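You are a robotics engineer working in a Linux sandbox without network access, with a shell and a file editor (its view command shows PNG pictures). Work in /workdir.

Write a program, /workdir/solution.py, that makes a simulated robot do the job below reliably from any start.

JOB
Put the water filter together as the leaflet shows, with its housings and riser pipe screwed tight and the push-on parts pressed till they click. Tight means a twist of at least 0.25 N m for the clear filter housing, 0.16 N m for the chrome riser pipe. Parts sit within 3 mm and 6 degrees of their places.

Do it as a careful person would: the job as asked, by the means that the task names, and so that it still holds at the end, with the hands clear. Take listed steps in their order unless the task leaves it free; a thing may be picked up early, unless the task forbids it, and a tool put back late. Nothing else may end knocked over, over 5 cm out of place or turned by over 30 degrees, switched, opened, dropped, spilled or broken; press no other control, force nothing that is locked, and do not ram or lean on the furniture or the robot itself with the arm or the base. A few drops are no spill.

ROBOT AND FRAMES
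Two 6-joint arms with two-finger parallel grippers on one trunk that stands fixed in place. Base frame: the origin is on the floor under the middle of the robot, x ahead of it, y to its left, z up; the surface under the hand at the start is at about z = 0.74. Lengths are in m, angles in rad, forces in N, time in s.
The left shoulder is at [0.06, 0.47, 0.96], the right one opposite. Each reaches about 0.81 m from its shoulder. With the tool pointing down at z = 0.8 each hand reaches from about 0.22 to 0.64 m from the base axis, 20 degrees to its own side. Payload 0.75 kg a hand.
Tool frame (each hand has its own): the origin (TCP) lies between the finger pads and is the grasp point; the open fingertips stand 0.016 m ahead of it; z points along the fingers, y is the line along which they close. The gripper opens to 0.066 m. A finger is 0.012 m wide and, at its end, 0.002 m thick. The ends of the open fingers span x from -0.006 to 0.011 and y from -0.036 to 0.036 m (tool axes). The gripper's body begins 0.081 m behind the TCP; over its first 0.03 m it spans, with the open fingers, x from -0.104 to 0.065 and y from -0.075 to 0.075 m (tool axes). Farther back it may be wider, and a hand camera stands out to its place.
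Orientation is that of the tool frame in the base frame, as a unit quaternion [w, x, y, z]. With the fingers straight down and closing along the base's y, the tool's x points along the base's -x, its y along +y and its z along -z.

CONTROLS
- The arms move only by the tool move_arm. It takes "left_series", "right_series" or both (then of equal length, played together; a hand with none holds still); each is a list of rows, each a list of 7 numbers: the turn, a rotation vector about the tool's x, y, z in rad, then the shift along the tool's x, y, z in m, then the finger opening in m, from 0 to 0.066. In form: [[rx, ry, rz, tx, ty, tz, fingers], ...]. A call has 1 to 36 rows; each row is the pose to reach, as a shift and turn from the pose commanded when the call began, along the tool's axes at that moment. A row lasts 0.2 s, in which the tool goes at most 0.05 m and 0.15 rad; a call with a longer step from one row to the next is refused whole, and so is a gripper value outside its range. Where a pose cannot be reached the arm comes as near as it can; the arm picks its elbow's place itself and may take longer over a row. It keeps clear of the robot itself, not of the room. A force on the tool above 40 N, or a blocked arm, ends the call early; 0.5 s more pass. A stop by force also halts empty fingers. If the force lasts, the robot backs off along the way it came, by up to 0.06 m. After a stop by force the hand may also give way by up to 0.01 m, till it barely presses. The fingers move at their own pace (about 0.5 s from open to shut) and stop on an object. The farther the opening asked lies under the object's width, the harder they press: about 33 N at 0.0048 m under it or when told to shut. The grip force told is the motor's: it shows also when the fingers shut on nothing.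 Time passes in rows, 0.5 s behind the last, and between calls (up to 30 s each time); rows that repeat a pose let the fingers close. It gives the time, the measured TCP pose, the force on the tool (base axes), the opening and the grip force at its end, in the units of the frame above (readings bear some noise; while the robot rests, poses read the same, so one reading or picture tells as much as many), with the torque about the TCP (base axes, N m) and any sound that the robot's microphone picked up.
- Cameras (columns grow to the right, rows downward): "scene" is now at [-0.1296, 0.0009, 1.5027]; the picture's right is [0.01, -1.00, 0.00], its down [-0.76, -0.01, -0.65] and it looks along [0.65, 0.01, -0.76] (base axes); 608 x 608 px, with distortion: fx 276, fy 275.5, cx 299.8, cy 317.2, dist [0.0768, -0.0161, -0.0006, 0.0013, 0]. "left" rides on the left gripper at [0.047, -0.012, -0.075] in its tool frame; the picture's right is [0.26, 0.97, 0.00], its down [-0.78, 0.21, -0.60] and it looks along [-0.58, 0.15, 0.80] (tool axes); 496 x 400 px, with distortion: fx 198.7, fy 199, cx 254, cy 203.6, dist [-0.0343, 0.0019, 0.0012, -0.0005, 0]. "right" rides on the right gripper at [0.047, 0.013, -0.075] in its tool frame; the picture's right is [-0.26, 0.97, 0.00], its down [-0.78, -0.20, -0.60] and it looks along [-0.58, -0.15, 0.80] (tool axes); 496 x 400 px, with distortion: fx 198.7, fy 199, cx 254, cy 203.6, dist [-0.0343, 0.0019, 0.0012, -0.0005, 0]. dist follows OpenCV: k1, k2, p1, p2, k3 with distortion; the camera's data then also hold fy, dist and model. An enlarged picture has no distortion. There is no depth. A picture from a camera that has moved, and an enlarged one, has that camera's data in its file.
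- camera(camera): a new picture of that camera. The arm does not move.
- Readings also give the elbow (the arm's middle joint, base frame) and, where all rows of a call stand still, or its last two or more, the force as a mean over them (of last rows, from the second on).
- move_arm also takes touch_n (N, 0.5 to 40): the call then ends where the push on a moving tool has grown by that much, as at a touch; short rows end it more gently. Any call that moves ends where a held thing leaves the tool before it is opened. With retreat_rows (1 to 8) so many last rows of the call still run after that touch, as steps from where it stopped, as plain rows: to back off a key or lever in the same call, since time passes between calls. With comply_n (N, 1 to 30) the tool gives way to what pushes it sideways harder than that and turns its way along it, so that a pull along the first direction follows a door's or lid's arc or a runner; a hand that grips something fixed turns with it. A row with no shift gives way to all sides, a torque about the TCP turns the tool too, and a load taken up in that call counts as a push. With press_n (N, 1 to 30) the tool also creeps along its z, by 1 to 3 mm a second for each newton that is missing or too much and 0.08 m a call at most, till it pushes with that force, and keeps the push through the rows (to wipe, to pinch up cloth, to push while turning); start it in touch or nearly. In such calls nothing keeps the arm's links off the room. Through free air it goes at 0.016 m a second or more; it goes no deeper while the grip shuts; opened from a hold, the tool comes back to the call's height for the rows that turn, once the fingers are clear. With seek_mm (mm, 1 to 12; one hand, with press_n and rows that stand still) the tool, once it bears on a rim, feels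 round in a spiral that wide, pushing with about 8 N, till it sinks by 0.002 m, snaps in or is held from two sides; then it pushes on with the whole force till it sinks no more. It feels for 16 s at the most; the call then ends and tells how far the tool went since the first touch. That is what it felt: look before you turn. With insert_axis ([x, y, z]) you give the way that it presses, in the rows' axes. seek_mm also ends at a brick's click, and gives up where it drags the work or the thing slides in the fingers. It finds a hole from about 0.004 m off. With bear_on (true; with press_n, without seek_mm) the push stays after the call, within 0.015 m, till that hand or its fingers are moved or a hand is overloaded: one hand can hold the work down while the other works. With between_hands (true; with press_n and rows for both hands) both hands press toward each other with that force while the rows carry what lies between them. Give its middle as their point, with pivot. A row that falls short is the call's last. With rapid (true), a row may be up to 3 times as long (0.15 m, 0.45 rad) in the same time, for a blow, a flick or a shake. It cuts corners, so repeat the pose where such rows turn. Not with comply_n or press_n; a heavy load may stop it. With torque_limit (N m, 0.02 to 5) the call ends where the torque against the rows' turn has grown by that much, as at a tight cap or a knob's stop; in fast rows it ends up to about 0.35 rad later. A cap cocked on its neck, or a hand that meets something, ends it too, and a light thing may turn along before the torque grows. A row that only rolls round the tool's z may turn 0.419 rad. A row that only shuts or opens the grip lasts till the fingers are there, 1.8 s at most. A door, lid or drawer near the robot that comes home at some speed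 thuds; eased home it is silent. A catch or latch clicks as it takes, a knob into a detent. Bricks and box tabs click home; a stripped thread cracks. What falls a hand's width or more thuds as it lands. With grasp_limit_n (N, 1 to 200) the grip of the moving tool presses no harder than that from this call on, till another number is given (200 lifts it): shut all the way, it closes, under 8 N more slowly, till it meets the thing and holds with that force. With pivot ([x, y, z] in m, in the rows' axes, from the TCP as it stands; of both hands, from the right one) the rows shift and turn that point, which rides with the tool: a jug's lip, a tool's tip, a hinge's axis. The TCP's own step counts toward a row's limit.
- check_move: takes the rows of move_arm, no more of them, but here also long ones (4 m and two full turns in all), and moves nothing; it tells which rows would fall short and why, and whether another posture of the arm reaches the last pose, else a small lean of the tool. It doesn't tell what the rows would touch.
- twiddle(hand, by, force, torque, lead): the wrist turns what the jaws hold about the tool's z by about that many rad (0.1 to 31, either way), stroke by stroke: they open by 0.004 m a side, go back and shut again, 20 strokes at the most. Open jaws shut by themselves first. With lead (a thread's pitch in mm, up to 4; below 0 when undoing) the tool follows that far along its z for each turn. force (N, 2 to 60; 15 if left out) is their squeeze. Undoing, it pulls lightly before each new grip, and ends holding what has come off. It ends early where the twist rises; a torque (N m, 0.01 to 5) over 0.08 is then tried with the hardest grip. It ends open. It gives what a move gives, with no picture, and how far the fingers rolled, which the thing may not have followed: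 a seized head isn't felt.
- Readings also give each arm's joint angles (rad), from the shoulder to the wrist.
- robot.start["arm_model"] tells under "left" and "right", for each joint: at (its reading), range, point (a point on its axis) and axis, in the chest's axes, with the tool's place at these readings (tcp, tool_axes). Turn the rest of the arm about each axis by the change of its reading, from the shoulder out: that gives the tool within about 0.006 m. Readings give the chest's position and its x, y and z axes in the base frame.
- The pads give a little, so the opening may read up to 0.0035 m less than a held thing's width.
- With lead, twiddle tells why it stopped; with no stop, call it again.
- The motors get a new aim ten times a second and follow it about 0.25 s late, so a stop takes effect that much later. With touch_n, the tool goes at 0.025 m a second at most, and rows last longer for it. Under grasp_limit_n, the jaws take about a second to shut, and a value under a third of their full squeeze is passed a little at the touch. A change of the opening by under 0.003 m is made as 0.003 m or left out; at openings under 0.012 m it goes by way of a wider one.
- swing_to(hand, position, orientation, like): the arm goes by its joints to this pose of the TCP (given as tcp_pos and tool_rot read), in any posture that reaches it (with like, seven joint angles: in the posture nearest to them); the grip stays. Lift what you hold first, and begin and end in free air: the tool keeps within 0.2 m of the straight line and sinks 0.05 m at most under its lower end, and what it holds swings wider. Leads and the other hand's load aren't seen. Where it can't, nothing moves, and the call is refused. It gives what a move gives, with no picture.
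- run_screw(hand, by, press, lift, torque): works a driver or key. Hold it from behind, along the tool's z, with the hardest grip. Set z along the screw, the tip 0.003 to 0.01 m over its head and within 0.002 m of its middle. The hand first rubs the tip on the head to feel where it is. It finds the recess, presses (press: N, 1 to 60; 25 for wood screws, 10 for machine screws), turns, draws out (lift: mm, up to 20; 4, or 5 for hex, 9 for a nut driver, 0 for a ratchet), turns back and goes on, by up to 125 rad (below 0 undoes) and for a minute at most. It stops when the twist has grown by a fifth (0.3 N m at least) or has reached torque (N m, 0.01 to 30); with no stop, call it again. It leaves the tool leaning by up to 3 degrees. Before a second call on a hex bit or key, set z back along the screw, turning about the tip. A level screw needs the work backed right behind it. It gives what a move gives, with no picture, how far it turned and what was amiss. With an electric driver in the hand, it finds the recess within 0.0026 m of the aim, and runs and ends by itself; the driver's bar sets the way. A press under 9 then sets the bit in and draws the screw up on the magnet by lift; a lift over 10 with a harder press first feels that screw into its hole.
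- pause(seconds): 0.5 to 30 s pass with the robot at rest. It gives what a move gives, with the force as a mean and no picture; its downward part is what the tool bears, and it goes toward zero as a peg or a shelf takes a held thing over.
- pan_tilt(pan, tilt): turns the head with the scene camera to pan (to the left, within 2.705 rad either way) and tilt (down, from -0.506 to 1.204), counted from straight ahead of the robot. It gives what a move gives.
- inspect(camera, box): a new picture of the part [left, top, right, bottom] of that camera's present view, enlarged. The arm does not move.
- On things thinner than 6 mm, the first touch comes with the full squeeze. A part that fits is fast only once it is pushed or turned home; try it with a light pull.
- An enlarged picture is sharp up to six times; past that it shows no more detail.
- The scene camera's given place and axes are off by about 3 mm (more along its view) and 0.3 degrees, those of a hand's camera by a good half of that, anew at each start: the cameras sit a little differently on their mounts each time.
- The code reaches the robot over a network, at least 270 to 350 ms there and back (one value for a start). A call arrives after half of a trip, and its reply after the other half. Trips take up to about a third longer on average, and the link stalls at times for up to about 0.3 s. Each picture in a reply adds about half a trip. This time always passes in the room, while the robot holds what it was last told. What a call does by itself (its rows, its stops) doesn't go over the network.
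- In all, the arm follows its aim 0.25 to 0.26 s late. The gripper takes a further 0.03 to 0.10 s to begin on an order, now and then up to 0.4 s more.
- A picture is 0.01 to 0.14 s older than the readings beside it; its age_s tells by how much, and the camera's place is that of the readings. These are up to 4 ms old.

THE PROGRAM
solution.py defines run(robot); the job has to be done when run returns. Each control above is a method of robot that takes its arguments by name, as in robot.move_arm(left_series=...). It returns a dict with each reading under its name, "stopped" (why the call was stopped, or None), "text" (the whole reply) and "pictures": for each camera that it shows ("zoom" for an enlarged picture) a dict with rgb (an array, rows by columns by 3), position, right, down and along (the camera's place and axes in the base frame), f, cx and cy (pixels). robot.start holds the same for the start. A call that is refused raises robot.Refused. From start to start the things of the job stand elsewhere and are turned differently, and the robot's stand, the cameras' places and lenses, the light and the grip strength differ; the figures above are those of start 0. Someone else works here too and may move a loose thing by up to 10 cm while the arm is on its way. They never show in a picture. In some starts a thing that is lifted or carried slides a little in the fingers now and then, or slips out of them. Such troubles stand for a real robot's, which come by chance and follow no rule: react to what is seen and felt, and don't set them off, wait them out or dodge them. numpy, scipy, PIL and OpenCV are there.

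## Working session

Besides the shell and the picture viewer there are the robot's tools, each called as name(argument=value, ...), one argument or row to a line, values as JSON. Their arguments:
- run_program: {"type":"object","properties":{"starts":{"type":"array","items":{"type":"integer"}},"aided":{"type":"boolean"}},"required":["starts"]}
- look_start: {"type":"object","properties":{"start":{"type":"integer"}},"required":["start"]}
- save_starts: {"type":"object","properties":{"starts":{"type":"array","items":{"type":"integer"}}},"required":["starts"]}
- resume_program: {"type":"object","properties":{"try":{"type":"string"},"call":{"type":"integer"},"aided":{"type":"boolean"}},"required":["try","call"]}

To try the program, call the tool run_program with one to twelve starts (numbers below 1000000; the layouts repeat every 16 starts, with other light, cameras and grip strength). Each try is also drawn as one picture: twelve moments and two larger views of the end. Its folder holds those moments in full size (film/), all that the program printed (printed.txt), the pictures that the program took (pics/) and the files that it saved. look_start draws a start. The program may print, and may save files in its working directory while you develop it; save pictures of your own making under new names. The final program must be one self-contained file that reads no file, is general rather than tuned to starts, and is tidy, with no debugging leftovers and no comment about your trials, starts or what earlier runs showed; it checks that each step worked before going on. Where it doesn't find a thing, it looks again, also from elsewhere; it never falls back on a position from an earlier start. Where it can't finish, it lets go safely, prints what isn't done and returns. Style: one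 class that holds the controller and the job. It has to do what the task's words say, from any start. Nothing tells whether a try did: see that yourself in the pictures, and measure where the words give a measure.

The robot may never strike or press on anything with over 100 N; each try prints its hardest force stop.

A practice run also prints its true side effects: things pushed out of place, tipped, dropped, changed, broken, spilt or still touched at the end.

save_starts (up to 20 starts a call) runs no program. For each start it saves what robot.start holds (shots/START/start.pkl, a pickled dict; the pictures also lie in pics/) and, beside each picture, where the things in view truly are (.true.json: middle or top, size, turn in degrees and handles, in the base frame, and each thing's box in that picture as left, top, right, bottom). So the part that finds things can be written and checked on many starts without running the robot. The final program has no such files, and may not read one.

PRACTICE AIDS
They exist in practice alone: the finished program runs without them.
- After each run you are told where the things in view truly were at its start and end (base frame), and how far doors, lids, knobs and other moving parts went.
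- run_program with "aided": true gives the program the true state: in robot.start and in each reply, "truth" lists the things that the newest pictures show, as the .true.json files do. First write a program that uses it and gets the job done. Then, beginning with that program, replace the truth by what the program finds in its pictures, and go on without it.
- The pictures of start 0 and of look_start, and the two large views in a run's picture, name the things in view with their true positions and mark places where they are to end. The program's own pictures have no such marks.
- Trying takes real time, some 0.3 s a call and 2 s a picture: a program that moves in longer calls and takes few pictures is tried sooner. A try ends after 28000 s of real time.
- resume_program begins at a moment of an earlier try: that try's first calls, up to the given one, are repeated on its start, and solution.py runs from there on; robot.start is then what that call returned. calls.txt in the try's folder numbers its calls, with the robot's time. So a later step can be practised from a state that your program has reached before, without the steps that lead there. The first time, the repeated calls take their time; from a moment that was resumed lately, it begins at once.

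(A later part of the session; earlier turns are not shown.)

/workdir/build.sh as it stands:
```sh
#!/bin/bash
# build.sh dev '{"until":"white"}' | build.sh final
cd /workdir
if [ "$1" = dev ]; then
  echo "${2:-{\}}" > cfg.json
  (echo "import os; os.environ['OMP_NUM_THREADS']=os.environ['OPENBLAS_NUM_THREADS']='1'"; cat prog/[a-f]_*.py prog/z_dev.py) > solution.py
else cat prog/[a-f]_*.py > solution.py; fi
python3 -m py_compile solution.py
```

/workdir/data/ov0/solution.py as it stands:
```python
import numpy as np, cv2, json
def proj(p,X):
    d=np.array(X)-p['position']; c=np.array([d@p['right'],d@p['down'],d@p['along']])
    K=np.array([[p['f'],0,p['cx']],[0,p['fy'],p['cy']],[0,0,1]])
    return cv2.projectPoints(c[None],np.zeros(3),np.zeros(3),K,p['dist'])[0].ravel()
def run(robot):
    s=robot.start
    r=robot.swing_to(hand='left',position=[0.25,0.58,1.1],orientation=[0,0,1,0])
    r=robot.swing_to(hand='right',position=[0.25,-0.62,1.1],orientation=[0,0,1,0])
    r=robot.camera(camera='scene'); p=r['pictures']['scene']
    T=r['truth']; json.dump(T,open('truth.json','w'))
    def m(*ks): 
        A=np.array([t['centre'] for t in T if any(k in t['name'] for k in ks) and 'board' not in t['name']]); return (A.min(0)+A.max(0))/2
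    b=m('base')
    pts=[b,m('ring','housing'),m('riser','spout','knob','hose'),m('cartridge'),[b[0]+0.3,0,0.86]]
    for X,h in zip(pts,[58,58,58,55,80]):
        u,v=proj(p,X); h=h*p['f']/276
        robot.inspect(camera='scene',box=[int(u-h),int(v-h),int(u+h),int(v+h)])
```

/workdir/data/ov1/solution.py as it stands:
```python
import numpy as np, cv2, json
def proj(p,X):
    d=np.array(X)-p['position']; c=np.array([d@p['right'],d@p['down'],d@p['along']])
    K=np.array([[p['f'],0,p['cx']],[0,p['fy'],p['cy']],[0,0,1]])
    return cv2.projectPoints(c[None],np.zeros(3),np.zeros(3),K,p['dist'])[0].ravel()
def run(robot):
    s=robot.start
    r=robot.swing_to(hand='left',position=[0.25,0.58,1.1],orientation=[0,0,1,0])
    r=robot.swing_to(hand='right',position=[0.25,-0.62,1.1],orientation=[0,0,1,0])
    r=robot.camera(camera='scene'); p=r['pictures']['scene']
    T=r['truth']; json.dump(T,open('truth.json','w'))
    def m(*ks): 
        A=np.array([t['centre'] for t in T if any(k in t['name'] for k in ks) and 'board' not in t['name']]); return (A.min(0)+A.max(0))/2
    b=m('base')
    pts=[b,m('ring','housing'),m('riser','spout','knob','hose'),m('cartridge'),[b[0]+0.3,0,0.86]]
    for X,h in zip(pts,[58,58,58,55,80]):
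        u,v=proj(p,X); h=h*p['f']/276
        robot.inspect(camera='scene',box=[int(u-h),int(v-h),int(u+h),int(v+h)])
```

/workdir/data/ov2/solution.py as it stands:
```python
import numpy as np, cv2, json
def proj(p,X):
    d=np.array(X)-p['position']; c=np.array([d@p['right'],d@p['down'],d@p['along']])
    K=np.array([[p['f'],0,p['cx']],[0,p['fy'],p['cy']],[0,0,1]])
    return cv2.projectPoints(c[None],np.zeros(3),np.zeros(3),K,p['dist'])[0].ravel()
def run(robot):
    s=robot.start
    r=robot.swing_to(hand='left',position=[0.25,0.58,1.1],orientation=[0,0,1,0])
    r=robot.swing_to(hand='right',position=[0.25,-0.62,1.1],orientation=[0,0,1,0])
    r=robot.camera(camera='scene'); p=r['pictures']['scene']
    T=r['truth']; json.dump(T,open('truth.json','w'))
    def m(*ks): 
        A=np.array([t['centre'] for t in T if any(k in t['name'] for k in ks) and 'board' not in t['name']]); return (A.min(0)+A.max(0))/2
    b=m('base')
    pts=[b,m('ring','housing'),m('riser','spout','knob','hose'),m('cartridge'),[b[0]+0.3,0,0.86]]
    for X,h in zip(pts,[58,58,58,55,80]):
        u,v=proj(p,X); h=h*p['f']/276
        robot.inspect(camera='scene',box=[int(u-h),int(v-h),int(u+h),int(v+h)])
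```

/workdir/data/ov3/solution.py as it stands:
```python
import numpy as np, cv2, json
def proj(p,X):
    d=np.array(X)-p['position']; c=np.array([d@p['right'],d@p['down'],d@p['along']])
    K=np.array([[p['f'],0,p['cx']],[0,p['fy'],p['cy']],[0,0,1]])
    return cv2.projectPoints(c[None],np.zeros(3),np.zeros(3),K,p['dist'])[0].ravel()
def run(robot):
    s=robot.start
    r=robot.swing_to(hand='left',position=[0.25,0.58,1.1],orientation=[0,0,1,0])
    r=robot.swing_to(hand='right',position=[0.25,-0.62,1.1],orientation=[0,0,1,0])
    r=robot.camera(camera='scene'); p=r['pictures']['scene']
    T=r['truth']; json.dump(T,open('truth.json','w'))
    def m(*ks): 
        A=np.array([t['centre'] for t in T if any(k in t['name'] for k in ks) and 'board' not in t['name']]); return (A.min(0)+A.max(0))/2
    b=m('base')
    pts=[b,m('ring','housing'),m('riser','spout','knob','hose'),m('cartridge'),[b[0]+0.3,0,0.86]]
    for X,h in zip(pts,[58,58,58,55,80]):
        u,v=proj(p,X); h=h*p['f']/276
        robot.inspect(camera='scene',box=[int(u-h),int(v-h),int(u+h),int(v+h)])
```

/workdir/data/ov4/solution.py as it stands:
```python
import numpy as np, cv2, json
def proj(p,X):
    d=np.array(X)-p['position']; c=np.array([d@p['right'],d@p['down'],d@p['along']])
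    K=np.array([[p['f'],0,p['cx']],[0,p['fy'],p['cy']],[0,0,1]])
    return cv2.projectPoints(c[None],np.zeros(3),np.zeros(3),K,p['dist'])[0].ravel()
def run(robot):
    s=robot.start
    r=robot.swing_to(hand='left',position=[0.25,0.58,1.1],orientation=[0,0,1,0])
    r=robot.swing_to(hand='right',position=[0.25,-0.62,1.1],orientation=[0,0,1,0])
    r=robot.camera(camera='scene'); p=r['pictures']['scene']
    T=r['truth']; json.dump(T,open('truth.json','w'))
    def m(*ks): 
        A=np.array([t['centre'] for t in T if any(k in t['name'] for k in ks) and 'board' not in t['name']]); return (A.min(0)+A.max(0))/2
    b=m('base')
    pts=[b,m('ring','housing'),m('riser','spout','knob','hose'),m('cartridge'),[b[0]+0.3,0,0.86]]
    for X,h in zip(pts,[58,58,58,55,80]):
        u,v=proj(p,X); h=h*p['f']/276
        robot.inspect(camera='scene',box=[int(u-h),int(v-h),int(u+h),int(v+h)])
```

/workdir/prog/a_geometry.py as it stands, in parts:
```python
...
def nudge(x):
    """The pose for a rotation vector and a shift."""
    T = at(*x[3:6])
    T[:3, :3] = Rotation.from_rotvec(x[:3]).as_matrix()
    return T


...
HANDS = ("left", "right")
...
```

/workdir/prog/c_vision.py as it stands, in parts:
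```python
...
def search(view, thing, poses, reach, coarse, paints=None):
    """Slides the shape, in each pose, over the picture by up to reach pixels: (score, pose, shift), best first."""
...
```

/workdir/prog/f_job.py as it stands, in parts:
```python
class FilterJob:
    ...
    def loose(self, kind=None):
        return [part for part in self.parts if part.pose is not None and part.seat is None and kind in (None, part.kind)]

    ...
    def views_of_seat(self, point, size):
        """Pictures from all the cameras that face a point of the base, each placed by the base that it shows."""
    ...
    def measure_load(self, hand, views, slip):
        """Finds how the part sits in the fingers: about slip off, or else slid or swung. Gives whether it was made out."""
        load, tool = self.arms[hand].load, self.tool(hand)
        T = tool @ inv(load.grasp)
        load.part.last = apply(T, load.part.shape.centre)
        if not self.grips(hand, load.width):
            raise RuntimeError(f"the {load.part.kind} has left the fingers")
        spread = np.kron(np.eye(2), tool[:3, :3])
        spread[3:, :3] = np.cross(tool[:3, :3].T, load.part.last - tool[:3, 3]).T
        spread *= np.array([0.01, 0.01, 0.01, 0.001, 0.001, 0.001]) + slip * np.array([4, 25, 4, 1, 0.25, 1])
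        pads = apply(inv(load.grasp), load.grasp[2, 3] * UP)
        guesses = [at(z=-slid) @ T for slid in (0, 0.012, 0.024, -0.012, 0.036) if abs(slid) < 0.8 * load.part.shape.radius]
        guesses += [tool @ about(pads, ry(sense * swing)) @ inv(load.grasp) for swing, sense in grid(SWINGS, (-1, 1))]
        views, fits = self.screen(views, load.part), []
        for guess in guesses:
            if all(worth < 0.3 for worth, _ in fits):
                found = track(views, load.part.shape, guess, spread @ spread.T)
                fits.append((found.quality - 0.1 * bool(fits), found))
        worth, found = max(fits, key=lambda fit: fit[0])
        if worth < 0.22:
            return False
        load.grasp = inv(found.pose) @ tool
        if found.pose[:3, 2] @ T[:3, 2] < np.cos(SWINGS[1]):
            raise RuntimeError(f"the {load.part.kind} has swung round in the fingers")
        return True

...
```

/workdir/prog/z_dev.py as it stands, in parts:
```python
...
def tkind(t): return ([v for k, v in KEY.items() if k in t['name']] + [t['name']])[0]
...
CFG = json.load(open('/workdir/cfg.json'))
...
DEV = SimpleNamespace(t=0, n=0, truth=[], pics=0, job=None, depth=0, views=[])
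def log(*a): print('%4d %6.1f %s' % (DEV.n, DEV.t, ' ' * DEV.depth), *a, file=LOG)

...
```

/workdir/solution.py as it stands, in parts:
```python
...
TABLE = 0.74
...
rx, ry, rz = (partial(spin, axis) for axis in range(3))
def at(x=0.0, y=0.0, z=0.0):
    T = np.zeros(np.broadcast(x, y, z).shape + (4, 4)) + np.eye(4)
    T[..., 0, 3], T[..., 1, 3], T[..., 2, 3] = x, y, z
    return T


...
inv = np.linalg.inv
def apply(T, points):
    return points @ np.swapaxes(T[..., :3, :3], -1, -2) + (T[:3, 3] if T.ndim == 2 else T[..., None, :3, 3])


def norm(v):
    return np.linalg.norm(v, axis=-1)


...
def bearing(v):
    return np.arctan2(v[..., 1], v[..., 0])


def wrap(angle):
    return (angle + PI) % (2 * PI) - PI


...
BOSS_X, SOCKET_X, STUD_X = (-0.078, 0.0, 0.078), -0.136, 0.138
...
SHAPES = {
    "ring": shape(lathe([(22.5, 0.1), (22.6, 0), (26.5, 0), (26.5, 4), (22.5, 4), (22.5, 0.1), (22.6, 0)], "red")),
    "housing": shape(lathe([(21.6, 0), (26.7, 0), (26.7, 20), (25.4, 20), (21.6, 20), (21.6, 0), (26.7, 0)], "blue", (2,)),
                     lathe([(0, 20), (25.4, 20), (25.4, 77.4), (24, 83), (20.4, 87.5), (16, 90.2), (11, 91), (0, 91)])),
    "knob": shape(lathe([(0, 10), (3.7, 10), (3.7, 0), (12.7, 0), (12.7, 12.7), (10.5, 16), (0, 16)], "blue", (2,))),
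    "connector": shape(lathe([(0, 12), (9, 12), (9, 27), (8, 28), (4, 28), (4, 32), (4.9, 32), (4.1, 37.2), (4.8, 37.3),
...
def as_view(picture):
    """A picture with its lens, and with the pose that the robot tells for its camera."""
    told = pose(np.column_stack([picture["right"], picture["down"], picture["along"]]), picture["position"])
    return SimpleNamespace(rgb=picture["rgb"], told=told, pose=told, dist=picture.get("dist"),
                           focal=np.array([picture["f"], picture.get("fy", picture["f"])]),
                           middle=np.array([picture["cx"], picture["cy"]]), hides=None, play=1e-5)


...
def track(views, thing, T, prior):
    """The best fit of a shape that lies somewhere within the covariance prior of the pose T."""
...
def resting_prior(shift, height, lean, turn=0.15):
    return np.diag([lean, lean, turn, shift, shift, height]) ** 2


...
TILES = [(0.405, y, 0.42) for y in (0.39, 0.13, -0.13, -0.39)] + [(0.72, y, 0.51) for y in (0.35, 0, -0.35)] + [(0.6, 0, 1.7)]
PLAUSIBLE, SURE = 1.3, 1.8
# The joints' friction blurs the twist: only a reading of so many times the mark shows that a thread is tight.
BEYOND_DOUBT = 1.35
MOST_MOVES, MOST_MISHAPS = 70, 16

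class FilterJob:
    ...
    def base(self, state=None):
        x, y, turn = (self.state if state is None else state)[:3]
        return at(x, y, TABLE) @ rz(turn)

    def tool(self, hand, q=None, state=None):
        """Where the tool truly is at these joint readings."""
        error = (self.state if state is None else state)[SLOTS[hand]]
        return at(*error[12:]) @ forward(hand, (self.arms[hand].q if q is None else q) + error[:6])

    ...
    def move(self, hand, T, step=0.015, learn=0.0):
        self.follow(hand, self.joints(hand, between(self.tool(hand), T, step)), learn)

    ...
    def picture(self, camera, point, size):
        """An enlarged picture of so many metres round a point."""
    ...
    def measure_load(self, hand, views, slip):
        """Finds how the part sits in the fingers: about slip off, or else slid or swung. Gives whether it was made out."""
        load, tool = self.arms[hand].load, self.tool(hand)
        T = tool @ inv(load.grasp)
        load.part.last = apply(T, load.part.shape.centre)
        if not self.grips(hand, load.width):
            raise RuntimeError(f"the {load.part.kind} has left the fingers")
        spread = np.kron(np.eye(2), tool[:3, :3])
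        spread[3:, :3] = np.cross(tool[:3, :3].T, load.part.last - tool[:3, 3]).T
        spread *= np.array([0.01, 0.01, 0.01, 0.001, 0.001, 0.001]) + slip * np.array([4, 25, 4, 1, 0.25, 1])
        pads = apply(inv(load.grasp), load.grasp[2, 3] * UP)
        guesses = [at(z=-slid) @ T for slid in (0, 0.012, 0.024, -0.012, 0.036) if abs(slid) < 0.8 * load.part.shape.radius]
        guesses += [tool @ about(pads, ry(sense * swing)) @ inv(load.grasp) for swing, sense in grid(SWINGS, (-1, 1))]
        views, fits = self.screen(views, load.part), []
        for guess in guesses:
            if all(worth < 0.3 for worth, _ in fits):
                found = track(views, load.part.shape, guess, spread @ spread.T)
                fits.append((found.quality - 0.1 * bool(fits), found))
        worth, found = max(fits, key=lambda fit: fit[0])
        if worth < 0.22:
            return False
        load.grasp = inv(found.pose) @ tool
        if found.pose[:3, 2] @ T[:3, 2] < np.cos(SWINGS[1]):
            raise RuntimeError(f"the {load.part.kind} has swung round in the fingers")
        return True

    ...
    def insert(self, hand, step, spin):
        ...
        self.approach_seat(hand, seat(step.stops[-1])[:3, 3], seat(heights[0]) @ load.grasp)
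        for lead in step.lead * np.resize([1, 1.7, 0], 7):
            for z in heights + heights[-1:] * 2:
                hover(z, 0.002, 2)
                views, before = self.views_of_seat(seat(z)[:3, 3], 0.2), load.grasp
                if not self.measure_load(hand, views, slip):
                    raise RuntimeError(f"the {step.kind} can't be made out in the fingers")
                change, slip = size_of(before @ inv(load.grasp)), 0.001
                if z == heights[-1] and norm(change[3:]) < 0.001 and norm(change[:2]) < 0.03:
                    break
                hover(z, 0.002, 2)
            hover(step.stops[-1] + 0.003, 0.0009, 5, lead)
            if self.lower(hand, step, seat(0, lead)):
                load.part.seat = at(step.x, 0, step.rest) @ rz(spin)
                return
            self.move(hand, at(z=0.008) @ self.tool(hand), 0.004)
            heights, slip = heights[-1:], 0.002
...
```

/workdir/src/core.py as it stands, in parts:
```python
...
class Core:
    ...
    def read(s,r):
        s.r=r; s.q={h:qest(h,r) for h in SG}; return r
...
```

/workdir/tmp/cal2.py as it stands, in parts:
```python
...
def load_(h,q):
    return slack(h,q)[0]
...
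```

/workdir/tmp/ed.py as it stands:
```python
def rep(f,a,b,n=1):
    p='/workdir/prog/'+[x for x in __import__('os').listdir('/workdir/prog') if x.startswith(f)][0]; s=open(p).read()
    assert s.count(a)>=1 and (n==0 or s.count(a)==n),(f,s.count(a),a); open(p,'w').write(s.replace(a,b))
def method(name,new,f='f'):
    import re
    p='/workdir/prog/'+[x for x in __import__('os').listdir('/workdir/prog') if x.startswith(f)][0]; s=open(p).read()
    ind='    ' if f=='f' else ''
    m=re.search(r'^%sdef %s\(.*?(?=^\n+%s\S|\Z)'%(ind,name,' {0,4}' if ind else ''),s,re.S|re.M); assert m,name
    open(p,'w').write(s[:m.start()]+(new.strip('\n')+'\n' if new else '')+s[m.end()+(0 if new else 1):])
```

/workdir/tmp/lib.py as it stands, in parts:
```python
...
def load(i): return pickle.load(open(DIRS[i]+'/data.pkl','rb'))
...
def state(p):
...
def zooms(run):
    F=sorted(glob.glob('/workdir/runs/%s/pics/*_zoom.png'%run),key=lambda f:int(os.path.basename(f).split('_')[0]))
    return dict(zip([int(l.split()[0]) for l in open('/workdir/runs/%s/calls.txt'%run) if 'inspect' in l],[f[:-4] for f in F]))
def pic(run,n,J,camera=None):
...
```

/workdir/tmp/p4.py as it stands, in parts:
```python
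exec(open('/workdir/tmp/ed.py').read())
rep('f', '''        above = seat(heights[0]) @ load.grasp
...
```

```bash
cd /workdir && stat -c '%z %n' runs/064_start1{16,18,31}/film.png runs/063_start114/film.png runs/063_start114/solution.py; cat > tmp/sp2.py <<'EOF'
exec(open('/workdir/tmp/lib.py').read())
run='064_start131'; J=state('051_start51/st/'+sorted(os.listdir('/workdir/runs/051_start51/st'))[-1])
B=at(.514,-.008,TABLE)@rz(np.radians(56.9))
def view(n):
    p=zooms(run)[n]; d=json.load(open(p+'.json')); d['rgb']=np.array(Image.open(p+'.png').convert('RGB')); v=as_view(d); v.pose=v.told; v.play=1e-5; v.hides=None; v.camera='scene'
    f=track([v],J.assembly,B,resting_prior(.012,.012,.04,.04)); v.pose=B@inv(f.pose)@v.pose; v.play=.00015; v.quality=f.quality; return v
for ns,z in (((1254,1255,1256),.136),((1260,1261,1262),.125),((1273,1274,1275),.1065)):
    V=[view(n) for n in ns]; print(ns,[round(v.quality,2) for v in V]); V=[v for v in V if v.quality>.25]; T=B@at(STUD_X,0,z); S=SHAPES['spout']
    for name,slip,roll in (('old',.004,0),('old',.001,0),('new',.004,.12),('new',.001,.03),('new',.001,.08)):
        sp=np.diag(np.array([.01]*3+[.001]*3)+slip*np.array([10,10,4,1,1,1.]))
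        sp=np.c_[sp,roll*np.r_[T[:3,2],np.cross(T[:3,2],apply(T,S.centre)-T[:3,3])]]
        g=track(V,S,T,sp@sp.T); U=inv(B)@g.pose
        print('  ',name,slip,roll,'q%.2f'%g.quality,U[:3,3]*1000,'yaw %.1f'%np.degrees(bearing(U[:3,0])))
EOF
python tmp/sp2.py
```

```text
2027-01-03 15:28:32.499183504 +0000 runs/064_start116/film.png
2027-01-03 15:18:47.155209792 +0000 runs/064_start118/film.png
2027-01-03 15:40:07.811152279 +0000 runs/064_start131/film.png
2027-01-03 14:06:55.563403420 +0000 runs/063_start114/film.png
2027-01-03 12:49:22.091484074 +0000 runs/063_start114/solution.py
(1254, 1255, 1256) [np.float64(0.5), np.float64(0.39), np.float64(0.29)]
   old 0.004 0 q0.25 [138.8  -6.  139. ] yaw -0.6
   old 0.001 0 q0.21 [140.4  -5.8 134. ] yaw -0.2
   new 0.004 0.12 q0.31 [146.8  -4.8 135.5] yaw -6.0
   new 0.001 0.03 q0.21 [140.3  -5.8 134. ] yaw -0.1
   new 0.001 0.08 q0.21 [140.2  -6.7 135. ] yaw -2.8
(1260, 1261, 1262) [np.float64(0.49), np.float64(0.37), np.float64(0.27)]
   old 0.004 0 q0.34 [139.5  -1.7 130.7] yaw -0.9
   old 0.001 0 q0.34 [139.2  -1.6 130.5] yaw -0.5
   new 0.004 0.12 q0.31 [140.1  -1.5 130.2] yaw -1.2
   new 0.001 0.03 q0.33 [139.4  -1.7 130.5] yaw -0.9
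   new 0.001 0.08 q0.33 [139.7  -1.6 130.4] yaw -1.2
(1273, 1274, 1275) [np.float64(0.49), np.float64(0.48), np.float64(0.35)]
   old 0.004 0 q0.40 [137.8   0.5 105.2] yaw -1.4
   old 0.001 0 q0.40 [137.8   0.4 105.2] yaw -1.4
   new 0.004 0.12 q0.44 [138.    0.1 105.4] yaw -3.8
   new 0.001 0.03 q0.43 [137.8   0.3 105.3] yaw -2.6
   new 0.001 0.08 q0.44 [137.9  -0.  105.5] yaw -4.5
```

```bash
cd /workdir && cat > tmp/p5.py <<'EOF'
exec(open('/workdir/tmp/ed.py').read())
rep('f', '''slip * np.array([4, 25, 4, 1, 0.25, 1])
''', '''slip * np.array([4, 25, 4, 1, 0.25, 1])
        if load.part.kind == "spout":
            spread = np.c_[spread, SPOUT_ROLL * np.r_[T[:3, 2], np.cross(T[:3, 2], load.part.last - T[:3, 3])]]
''')
rep('f', "norm(change[:2]) < 0.03", "norm(change[:3]) < 0.03")
rep('e', '''PLAUSIBLE, SURE = 1.3, 1.8
''', '''PLAUSIBLE, SURE = 1.3, 1.8
# The spout is held by its round hub, which may roll between the pads by about this angle.
SPOUT_ROLL = 0.1
''')
EOF
python tmp/p5.py && cat > tmp/e43.py <<'EOF'
def experiment(s):
    s.prepare = lambda: None; CFG['until'] = 'knob'
    class Stop(Exception): pass
    insert, lower = s.insert, s.lower
    def yaw():
        s.picture('scene', apply(s.base(), np.array([.07, 0, .08])), .35)
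        t = {tkind(t): t for t in DEV.truth}; return round(np.degrees(wrap(np.radians(t['spout']['yaw'] - t['base']['yaw']))))
    def stub(hand, step, seat): raise Stop
    def test(hand, step, spin):
        load = s.arms[hand].load; s.lower = stub; good = None
        for roll, e in ((.1, 0), (0, .16), (.1, .16), (0, -.16), (.1, -.16), (.1, .08), (.1, -.08), (.1, .3), (.1, -.3)):
            globals()['SPOUT_ROLL'] = roll; n = DEV.n
            if good is not None: load.grasp = rz(e) @ good
            try: insert(hand, step, spin)
            except Stop: log('RESULT roll', roll, 'injected %.0f' % np.degrees(e), 'true yaw', yaw(), 'calls', DEV.n - n)
            except RuntimeError as x: log('RESULT roll', roll, 'injected %.0f' % np.degrees(e), x)
            if good is None: good = load.grasp
            s.move(hand, at(z=.012) @ s.tool(hand))
        s.lower = lower; load.grasp = rz(.16) @ good; insert(hand, step, spin)
    s.insert = test
    s.run()
EOF
grep "ADVANCE spout" runs/051_start51/log.txt | cut -c1-60; N=$(grep "ADVANCE spout" runs/051_start51/log.txt | tail -1 | awk '{print $1}'); ./build.sh dev "{\"resume\":\"/workdir/runs/051_start51/st/$N.pkl\",\"exp\":\"/workdir/tmp/e43.py\",\"mis\":3}"; cat cfg.json
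```

```text
1224 2082.8  === ADVANCE spout cpu 103 ([0.514, -0.012, 0.76
1242 2126.5  === ADVANCE spout cpu 111 ([0.514, -0.012, 0.76
{"resume":"/workdir/runs/051_start51/st/1242.pkl","exp":"/workdir/tmp/e43.py","mis":3}
```

resume_program(
  try="051_start51",
  call=1242,
  aided=true,
)

```text
start 51: the program ran to its end; ended at 2410 s after 196 calls; force stops 0; side effects: none; picture: runs/065_start51/film.png
truly, at the start (base frame, m): white filter base middle [0.57, -0.076, 0.764], turned 25.0 degrees; red seal ring middle [0.496, 0.364, 0.757], turned 78.0 degrees; white sediment cartridge middle [0.674, -0.414, 0.788], turned -72.0 degrees; red seal ring middle [0.479, 0.287, 0.757], turned 78.0 degrees; black carbon cartridge middle [0.811, -0.38, 0.78], turned -66.0 degrees; red seal ring middle [0.463, 0.211, 0.757], turned 78.0 degrees; green mineral cartridge middle [0.665, -0.345, 0.788], turned 172.0 degrees; clear filter housing middle [0.608, 0.352, 0.776], turned -76.0 degrees; clear filter housing middle [0.606, 0.26, 0.793], turned 78.0 degrees; clear filter housing middle [0.565, 0.195, 0.774], turned 15.0 degrees; chrome riser pipe middle [0.51, -0.252, 0.759], turned 135.0 degrees; chrome swivel spout middle [0.431, -0.435, 0.758], turned -137.0 degrees; blue tap knob middle [0.48, -0.32, 0.756], turned 158.0 degrees; orange hose connector middle [0.605, -0.361, 0.757], turned 47.0 degrees
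truly, at the end (base frame, m): white filter base middle [0.514, -0.012, 0.764], turned 55.0 degrees; red seal ring middle [0.558, 0.052, 0.772], turned 163.0 degrees; white sediment cartridge middle [0.47, -0.076, 0.81], turned -15.0 degrees; red seal ring middle [0.514, -0.012, 0.772], turned -23.0 degrees; black carbon cartridge middle [0.514, -0.012, 0.81], turned -80.0 degrees; red seal ring middle [0.47, -0.077, 0.772], turned 22.0 degrees; green mineral cartridge middle [0.558, 0.052, 0.81], turned -85.0 degrees; clear filter housing middle [0.47, -0.076, 0.819], turned 130.0 degrees; clear filter housing middle [0.514, -0.012, 0.819], turned -15.0 degrees; clear filter housing middle [0.558, 0.052, 0.819], turned 110.0 degrees; chrome riser pipe middle [0.593, 0.102, 0.814], turned 130.0 degrees; chrome swivel spout middle [0.614, 0.09, 0.865], turned 61.0 degrees; blue tap knob middle [0.48, -0.32, 0.756], turned 158.0 degrees; orange hose connector middle [0.437, -0.124, 0.794], turned -164.0 degrees; green housing board middle [0.548, 0.272, 0.747], turned -102.0 degrees; beige cartridge board middle [0.555, -0.332, 0.751], turned -90.0 degrees
The spout has clicked on askew, and can't be turned any more.
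```

```bash
cd /workdir; cp bak/solution_064.py solution.py; grep "RESULT\|MISHAP\|CRASH\|HEARD" runs/065_start51/log.txt | cut -c1-120; grep "track spout" runs/065_start51/log.txt | sed 's/.*track spout//; s/d=\[[^]]*\]//' | cut -c1-100 | head -40
```

```text
1270 2184.4  RESULT roll 0.1 injected 0 true yaw 1 calls 15
1284 2203.2  RESULT roll 0 injected 9 true yaw 9 calls 13
1304 2229.7  RESULT roll 0.1 injected 9 true yaw 1 calls 19
1321 2252.7  RESULT roll 0 injected -9 true yaw -7 calls 16
1340 2277.7  RESULT roll 0.1 injected -9 true yaw 1 calls 18
1353 2294.9  RESULT roll 0.1 injected 5 true yaw 1 calls 12
1366 2311.9  RESULT roll 0.1 injected -5 true yaw -1 calls 12
1387 2338.5  RESULT roll 0.1 injected 17 true yaw 1 calls 20
1405 2363.2  RESULT roll 0.1 injected -17 true yaw 1 calls 17
1431 2402.4    HEARD snap
 ls q0.40 n81 off [  5 -11   0] [-2.7  2.9 -0.5]  tilt 0/0 
 slr q0.44 n118 off [10 -6  7] [ 1.4 -1.8 -1.7]  tilt 1/1 [138. -25. 152.] t1 y0
 slr q0.43 n119 off [-9 -3  1] [-0.1  0.2  0.2]  tilt 0/1 [137. -23. 146.] t1 y0
 slr q0.37 n107 off [-25  -1  14] [0.2 0.6 0.8]  tilt 1/1 [143. -23. 155.] t1 y9
 slr q0.36 n109 off [-1  0  3] [-0.  -0.   0.1]  tilt 0/2 [141. -24. 143.] t2 y9
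 slr q0.42 n106 off [-17   0 128] [1.4 2.8 0.7]  tilt 1/1 [142. -24. 154.] t1 y9
 slr q0.47 n115 off [12  5 31] [ 0.4  0.5 -0.3]  tilt 0/1 [138. -23. 141.] t1 y2
 slr q0.46 n115 off [2 0 2] [-0.   0.1 -0. ]  tilt 0/1 [138. -23. 141.] t1 y2
 slr q0.41 n120 off [ 46  18 -10] [-0.1 -0.5 -0.8]  tilt 2/0 [134. -24. 156.] t0 y-9
 slr q0.39 n122 off [-2 -1 -4] [-0.1  0.1  0.1]  tilt 0/2 [135. -22. 142.] t2 y-8
 slr q0.41 n122 off [ 33  17 -53] [-1.2 -1.  -0.3]  tilt 2/1 [136. -23. 156.] t1 y-9
 slr q0.48 n122 off [-24 -14 -87] [-1.1 -1.3  0.6]  tilt 1/2 [137. -23. 146.] t2 y-4
 slr q0.45 n118 off [  3   2 -21] [-0.2 -0.4 -0. ]  tilt 0/0 [139. -24. 144.] t0 y0
 slr q0.46 n111 off [-2 -4 69] [0.7 1.5 0.5]  tilt 0/1 [141. -23. 155.] t1 y6
 slr q0.41 n117 off [11 10 15] [ 0.1  0.2 -0.5]  tilt 0/1 [138. -23. 143.] t1 y0
 slr q0.48 n123 off [ 12   5 -68] [-1.1 -1.3 -0. ]  tilt 0/1 [135. -22. 156.] t1 y-4
 slr q0.43 n120 off [-6 -3  8] [-0.1  0.2 -0. ]  tilt 0/0 [139. -24. 144.] t0 y0
 slr q0.33 n106 off [-36 -31  68] [0.8 1.7 1.4]  tilt 2/1 [144. -21. 155.] t1 y18
 slr q0.34 n100 off [ 4 10 88] [ 0.9  2.1 -0.2]  tilt 0/4 [145. -22. 141.] t4 y13
 slr q0.39 n105 off [ 22  15 122] [ 1.5  2.2 -0.5]  tilt 1/3 [142. -24. 143.] t3 y9
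 slr q0.45 n115 off [21 11 21] [ 0.2  0.2 -0.7]  tilt 1/1 [138. -24. 144.] t1 y2
 slr q0.35 n122 off [  9  10 -23] [-0.5 -0.2 -0. ]  tilt 0/1 [131. -21. 153.] t1 y-15
 slr q0.44 n130 off [  -8   -1 -252] [-4.  -4.5  0.1]  tilt 0/0 [132. -23. 144.] t0 y-15
 slr q0.46 n119 off [  0   1 -28] [-0.5 -0.4  0.2]  tilt 0/0 [139. -24. 143.] t0 y0
 slr q0.39 n115 off [-39 -27 -33] [-0.3 -0.1  1.5]  tilt 2/0 [143. -22. 156.] t0 y9
 slr q0.36 n103 off [20 19 86] [ 0.8  1.7 -0.8]  tilt 1/3 [143. -23. 143.] t3 y11
 slr q0.40 n109 off [-1  3 21] [0.2 0.5 0.3]  tilt 0/2 [140. -23. 142.] t2 y6
 slr q0.50 n174 off [ -9 -12 103] [ 1.1  2.1 -0.5]  tilt 0/0 [141. -23. 125.] t0 y6
```

```bash
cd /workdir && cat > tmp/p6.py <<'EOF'
exec(open('/workdir/tmp/ed.py').read())
rep('f', '''        if load.part.kind == "spout":
            spread = np.c_[spread, SPOUT_ROLL * np.r_[T[:3, 2], np.cross(T[:3, 2], load.part.last - T[:3, 3])]]
''', '''        rolls = SPOUT_ROLLS if load.part.kind == "spout" else np.zeros(1)
        spread = np.c_[spread, rolls.std() / 2 * np.r_[T[:3, 2], np.cross(T[:3, 2], load.part.last - T[:3, 3])]]
''')
rep('f', '''                found = track(views, load.part.shape, guess, spread @ spread.T)
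''', '''                found = max((track(views, load.part.shape, guess @ rz(roll), spread @ spread.T) for roll in rolls),
                            key=lambda result: result.quality)
''')
rep('e', '''# The spout is held by its round hub, which may roll between the pads by about this angle.
SPOUT_ROLL = 0.1
''', '''# The spout is held by its round hub, which may roll between the pads by such angles.
SPOUT_ROLLS = np.arange(-4, 5) * 0.06
''')
EOF
python tmp/p6.py && cat > tmp/sp3.py <<'EOF'
exec(open('/workdir/tmp/lib.py').read())
import re
run='065_start51'; J=state('051_start51/st/1242.pkl'); part=J.loose('spout')[0]; part.pose=None; rng=np.random.default_rng(0); S=part.shape
J.reading['left_opening']=.023; E=[]; t0=time.process_time()
L=[l for l in open(f'/workdir/runs/{run}/log.txt') if 'track spout slr' in l][:-1]
for l in L[int(sys.argv[1])::2]:
    n=int(l.split()[0]); m=re.search(r'\[([^\]]*)\] t\d+ y(-?\d+)\s*$',l); c=np.array(m[1].split(),float)/1000; y=np.radians(int(m[2])+.5*np.sign(int(m[2])))
    V={cam:pic(run,n-2+k,J,cam) for k,cam in enumerate(('scene','left','right'))}
    for h in HANDS: J.arms[h].q=V[h].q
    J.picture=lambda cam,p,s: V[cam]; J.faces=lambda *a: True
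    P=at(*(c-apply(rz(y),S.centre)))@rz(y); out=[]
    J.arms['left'].load=load_=SimpleNamespace(part=part,grasp=inv(J.base()@P)@J.tool('left'),width=.024)
    views=J.views_of_seat(np.zeros(3),.2)
    for e,slip in ((0,.001),(.1,.001),(-.1,.001),(.2,.004),(-.2,.004)):
        load_.grasp=inv(J.base()@P@nudge(rng.normal(0,[.01,.01,0,.0007,.0007,.0007]))@rz(e))@J.tool('left')
        J.measure_load('left',views,slip); U=inv(J.base())@J.tool('left')@inv(load_.grasp); out.append(np.degrees(bearing(U[:3,0])-y))
    E.append(out)
E=np.array(E); print(len(E),'rms',np.sqrt((E**2).mean(0)),'max',abs(E).max(0),'mean',E.mean(0),'cpu per fit %.1f'%((time.process_time()-t0)/E.size))
EOF
python tmp/sp3.py 0 & python tmp/sp3.py 1; wait
```

```text
Traceback (most recent call last):
  File "/workdir/tmp/sp3.py", line 8, in <module>
    V={cam:pic(run,n-2+k,J,cam) for k,cam in enumerate(('scene','left','right'))}
           ~~~^^^^^^^^^^^^^^^^^
  File "<string>", line 29, in pic
KeyError: 1265
Traceback (most recent call last):
  File "/workdir/tmp/sp3.py", line 8, in <module>
    V={cam:pic(run,n-2+k,J,cam) for k,cam in enumerate(('scene','left','right'))}
           ~~~^^^^^^^^^^^^^^^^^
  File "<string>", line 29, in pic
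KeyError: 1260
```

```bash
cd /workdir && head -2 runs/065_start51/calls.txt; wc -l runs/065_start51/calls.txt; ls runs/065_start51/pics/*_zoom.png | wc -l; sed -i "s|    return dict(zip(\[int(l.split()\[0\]) for l in open('/workdir/runs/%s/calls.txt'%run) if 'inspect' in l\],|    return dict(zip([int(l.split()[0]) for l in open('/workdir/runs/%s/calls.txt'%run) if 'inspect' in l][-len(F):],|" tmp/lib.py; (python tmp/sp3.py 0 & python tmp/sp3.py 1; wait) 2>&1 | tail -6
```

```text
1 0.9 s swing_to
2 2.0 s swing_to
1438 runs/065_start51/calls.txt
92
13 rms [1.1 1.  1.2 0.9 0.7] max [2.1 2.2 3.  1.4 1.4] mean [-0.  -0.   0.1 -0.1 -0.1] cpu per fit 3.8
13 rms [1.1 1.8 2.1 2.7 1.1] max [2.  5.2 5.5 7.2 2.1] mean [-0.8 -0.2  0.1  0.4 -0.7] cpu per fit 4.6
```

```bash
cd /workdir && sed -i 's/^    E.append(out)/    E.append(out)\n    if abs(np.array(out)).max()>2.5: print(n,l.strip()[-9:],np.array(out),[v.on_base is not None for v in views])/' tmp/sp3.py && (python tmp/sp3.py 0 & python tmp/sp3.py 1; wait) 2>&1 | tail -8
```

```text
1372 .] t1 y18 [-0.9  5.2  5.5  5.4 -0.9] [True, True, True]
1416 .] t3 y11 [-0.2 -0.1  3.   7.2  0.2] [True, True, True]
13 rms [1.1 1.8 2.1 2.7 1.1] max [2.  5.2 5.5 7.2 2.1] mean [-0.8 -0.2  0.1  0.4 -0.7] cpu per fit 4.7
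1377 .] t4 y13 [-0.3 -0.3  3.  -0.3 -0.3] [True, True, True]
13 rms [1.1 1.  1.2 0.9 0.7] max [2.1 2.2 3.  1.4 1.4] mean [-0.  -0.   0.1 -0.1 -0.1] cpu per fit 4.9
```

```bash
cd /workdir && sed -i 's/for roll, e in (.*):$/for roll, e in [(1, e) for e in (0, .16, -.16, .16, .12, .08, -.08, .3, -.3, .2, .16)]:/' tmp/e43.py && ./build.sh dev '{"resume":"/workdir/runs/051_start51/st/1242.pkl","exp":"/workdir/tmp/e43.py","mis":3}' && grep "for roll" tmp/e43.py
```

```text
        for roll, e in [(1, e) for e in (0, .16, -.16, .16, .12, .08, -.08, .3, -.3, .2, .16)]:
```

resume_program(
  try="051_start51",
  call=1242,
  aided=true,
)

```text
start 51: the program ran to its end; ended at 2528 s after 213 calls; force stops 0; side effects: none; picture: runs/066_start51/film.png
truly, at the start (base frame, m): white filter base middle [0.57, -0.076, 0.764], turned 25.0 degrees; red seal ring middle [0.496, 0.364, 0.757], turned 78.0 degrees; white sediment cartridge middle [0.674, -0.414, 0.788], turned -72.0 degrees; red seal ring middle [0.479, 0.287, 0.757], turned 78.0 degrees; black carbon cartridge middle [0.811, -0.38, 0.78], turned -66.0 degrees; red seal ring middle [0.463, 0.211, 0.757], turned 78.0 degrees; green mineral cartridge middle [0.665, -0.345, 0.788], turned 172.0 degrees; clear filter housing middle [0.608, 0.352, 0.776], turned -76.0 degrees; clear filter housing middle [0.606, 0.26, 0.793], turned 78.0 degrees; clear filter housing middle [0.565, 0.195, 0.774], turned 15.0 degrees; chrome riser pipe middle [0.51, -0.252, 0.759], turned 135.0 degrees; chrome swivel spout middle [0.431, -0.435, 0.758], turned -137.0 degrees; blue tap knob middle [0.48, -0.32, 0.756], turned 158.0 degrees; orange hose connector middle [0.605, -0.361, 0.757], turned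 47.0 degrees
truly, at the end (base frame, m): white filter base middle [0.514, -0.012, 0.764], turned 55.0 degrees; red seal ring middle [0.558, 0.052, 0.772], turned 163.0 degrees; white sediment cartridge middle [0.47, -0.076, 0.81], turned -15.0 degrees; red seal ring middle [0.514, -0.012, 0.772], turned -23.0 degrees; black carbon cartridge middle [0.514, -0.012, 0.81], turned -80.0 degrees; red seal ring middle [0.47, -0.077, 0.772], turned 22.0 degrees; green mineral cartridge middle [0.558, 0.052, 0.81], turned -85.0 degrees; clear filter housing middle [0.47, -0.076, 0.819], turned 130.0 degrees; clear filter housing middle [0.514, -0.012, 0.819], turned -15.0 degrees; clear filter housing middle [0.558, 0.052, 0.819], turned 110.0 degrees; chrome riser pipe middle [0.592, 0.102, 0.814], turned 130.0 degrees; chrome swivel spout middle [0.613, 0.088, 0.865], turned 56.0 degrees; blue tap knob middle [0.48, -0.32, 0.756], turned 158.0 degrees; orange hose connector middle [0.437, -0.124, 0.794], turned -164.0 degrees; green housing board middle [0.548, 0.272, 0.747], turned -102.0 degrees; beige cartridge board middle [0.555, -0.332, 0.751], turned -90.0 degrees
```

```bash
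cd /workdir; ./build.sh final; awk 'length>130' solution.py; grep "RESULT\|MISHAP\|CRASH\|HEARD" runs/066_start51/log.txt | cut -c14-100; grep "track spout" runs/066_start51/log.txt | tail -1 | cut -c1-150; diff bak/solution_064.py solution.py
```

```text
RESULT roll 1 injected 0 true yaw 1 calls 20
RESULT roll 1 injected 9 true yaw 2 calls 13
RESULT roll 1 injected -9 true yaw 1 calls 12
RESULT roll 1 injected 9 true yaw 1 calls 17
RESULT roll 1 injected 7 true yaw 1 calls 14
RESULT roll 1 injected 5 true yaw 0 calls 12
RESULT roll 1 injected -5 true yaw 1 calls 16
RESULT roll 1 injected 17 true yaw 1 calls 16
RESULT roll 1 injected -17 true yaw 1 calls 14
RESULT roll 1 injected 11 true yaw 0 calls 17
RESULT roll 1 injected 9 true yaw 1 calls 12
  HEARD snap
1455 2526.5    track spout slr q0.48 n174 off [ -8 -11  16] [ 0.2  0.3 -0.5] d=[-0.7  0.3 -0.7] tilt 0/0 [139. -24. 125.] t0 y0
956a957,958
> # The spout is held by its round hub, which may roll between the pads by such angles.
> SPOUT_ROLLS = np.arange(-4, 5) * 0.06
1531a1534,1535
>         rolls = SPOUT_ROLLS if load.part.kind == "spout" else np.zeros(1)
>         spread = np.c_[spread, rolls.std() / 2 * np.r_[T[:3, 2], np.cross(T[:3, 2], load.part.last - T[:3, 3])]]
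1538c1542,1543
<                 found = track(views, load.part.shape, guess, spread @ spread.T)
---
>                 found = max((track(views, load.part.shape, guess @ rz(roll), spread @ spread.T) for roll in rolls),
>                             key=lambda result: result.quality)
1589c1594
<                 if z == heights[-1] and norm(change[3:]) < 0.001 and norm(change[:2]) < 0.03:
---
>                 if z == heights[-1] and norm(change[3:]) < 0.001 and norm(change[:3]) < 0.03:
```

```bash
cd /workdir && cp solution.py bak/solution_067.py && cp -r prog bak/prog_067; grep -c "cfg.json\|open(" solution.py; tail -3 solution.py
```

```text
0

def run(robot):
    FilterJob(robot).run()
```

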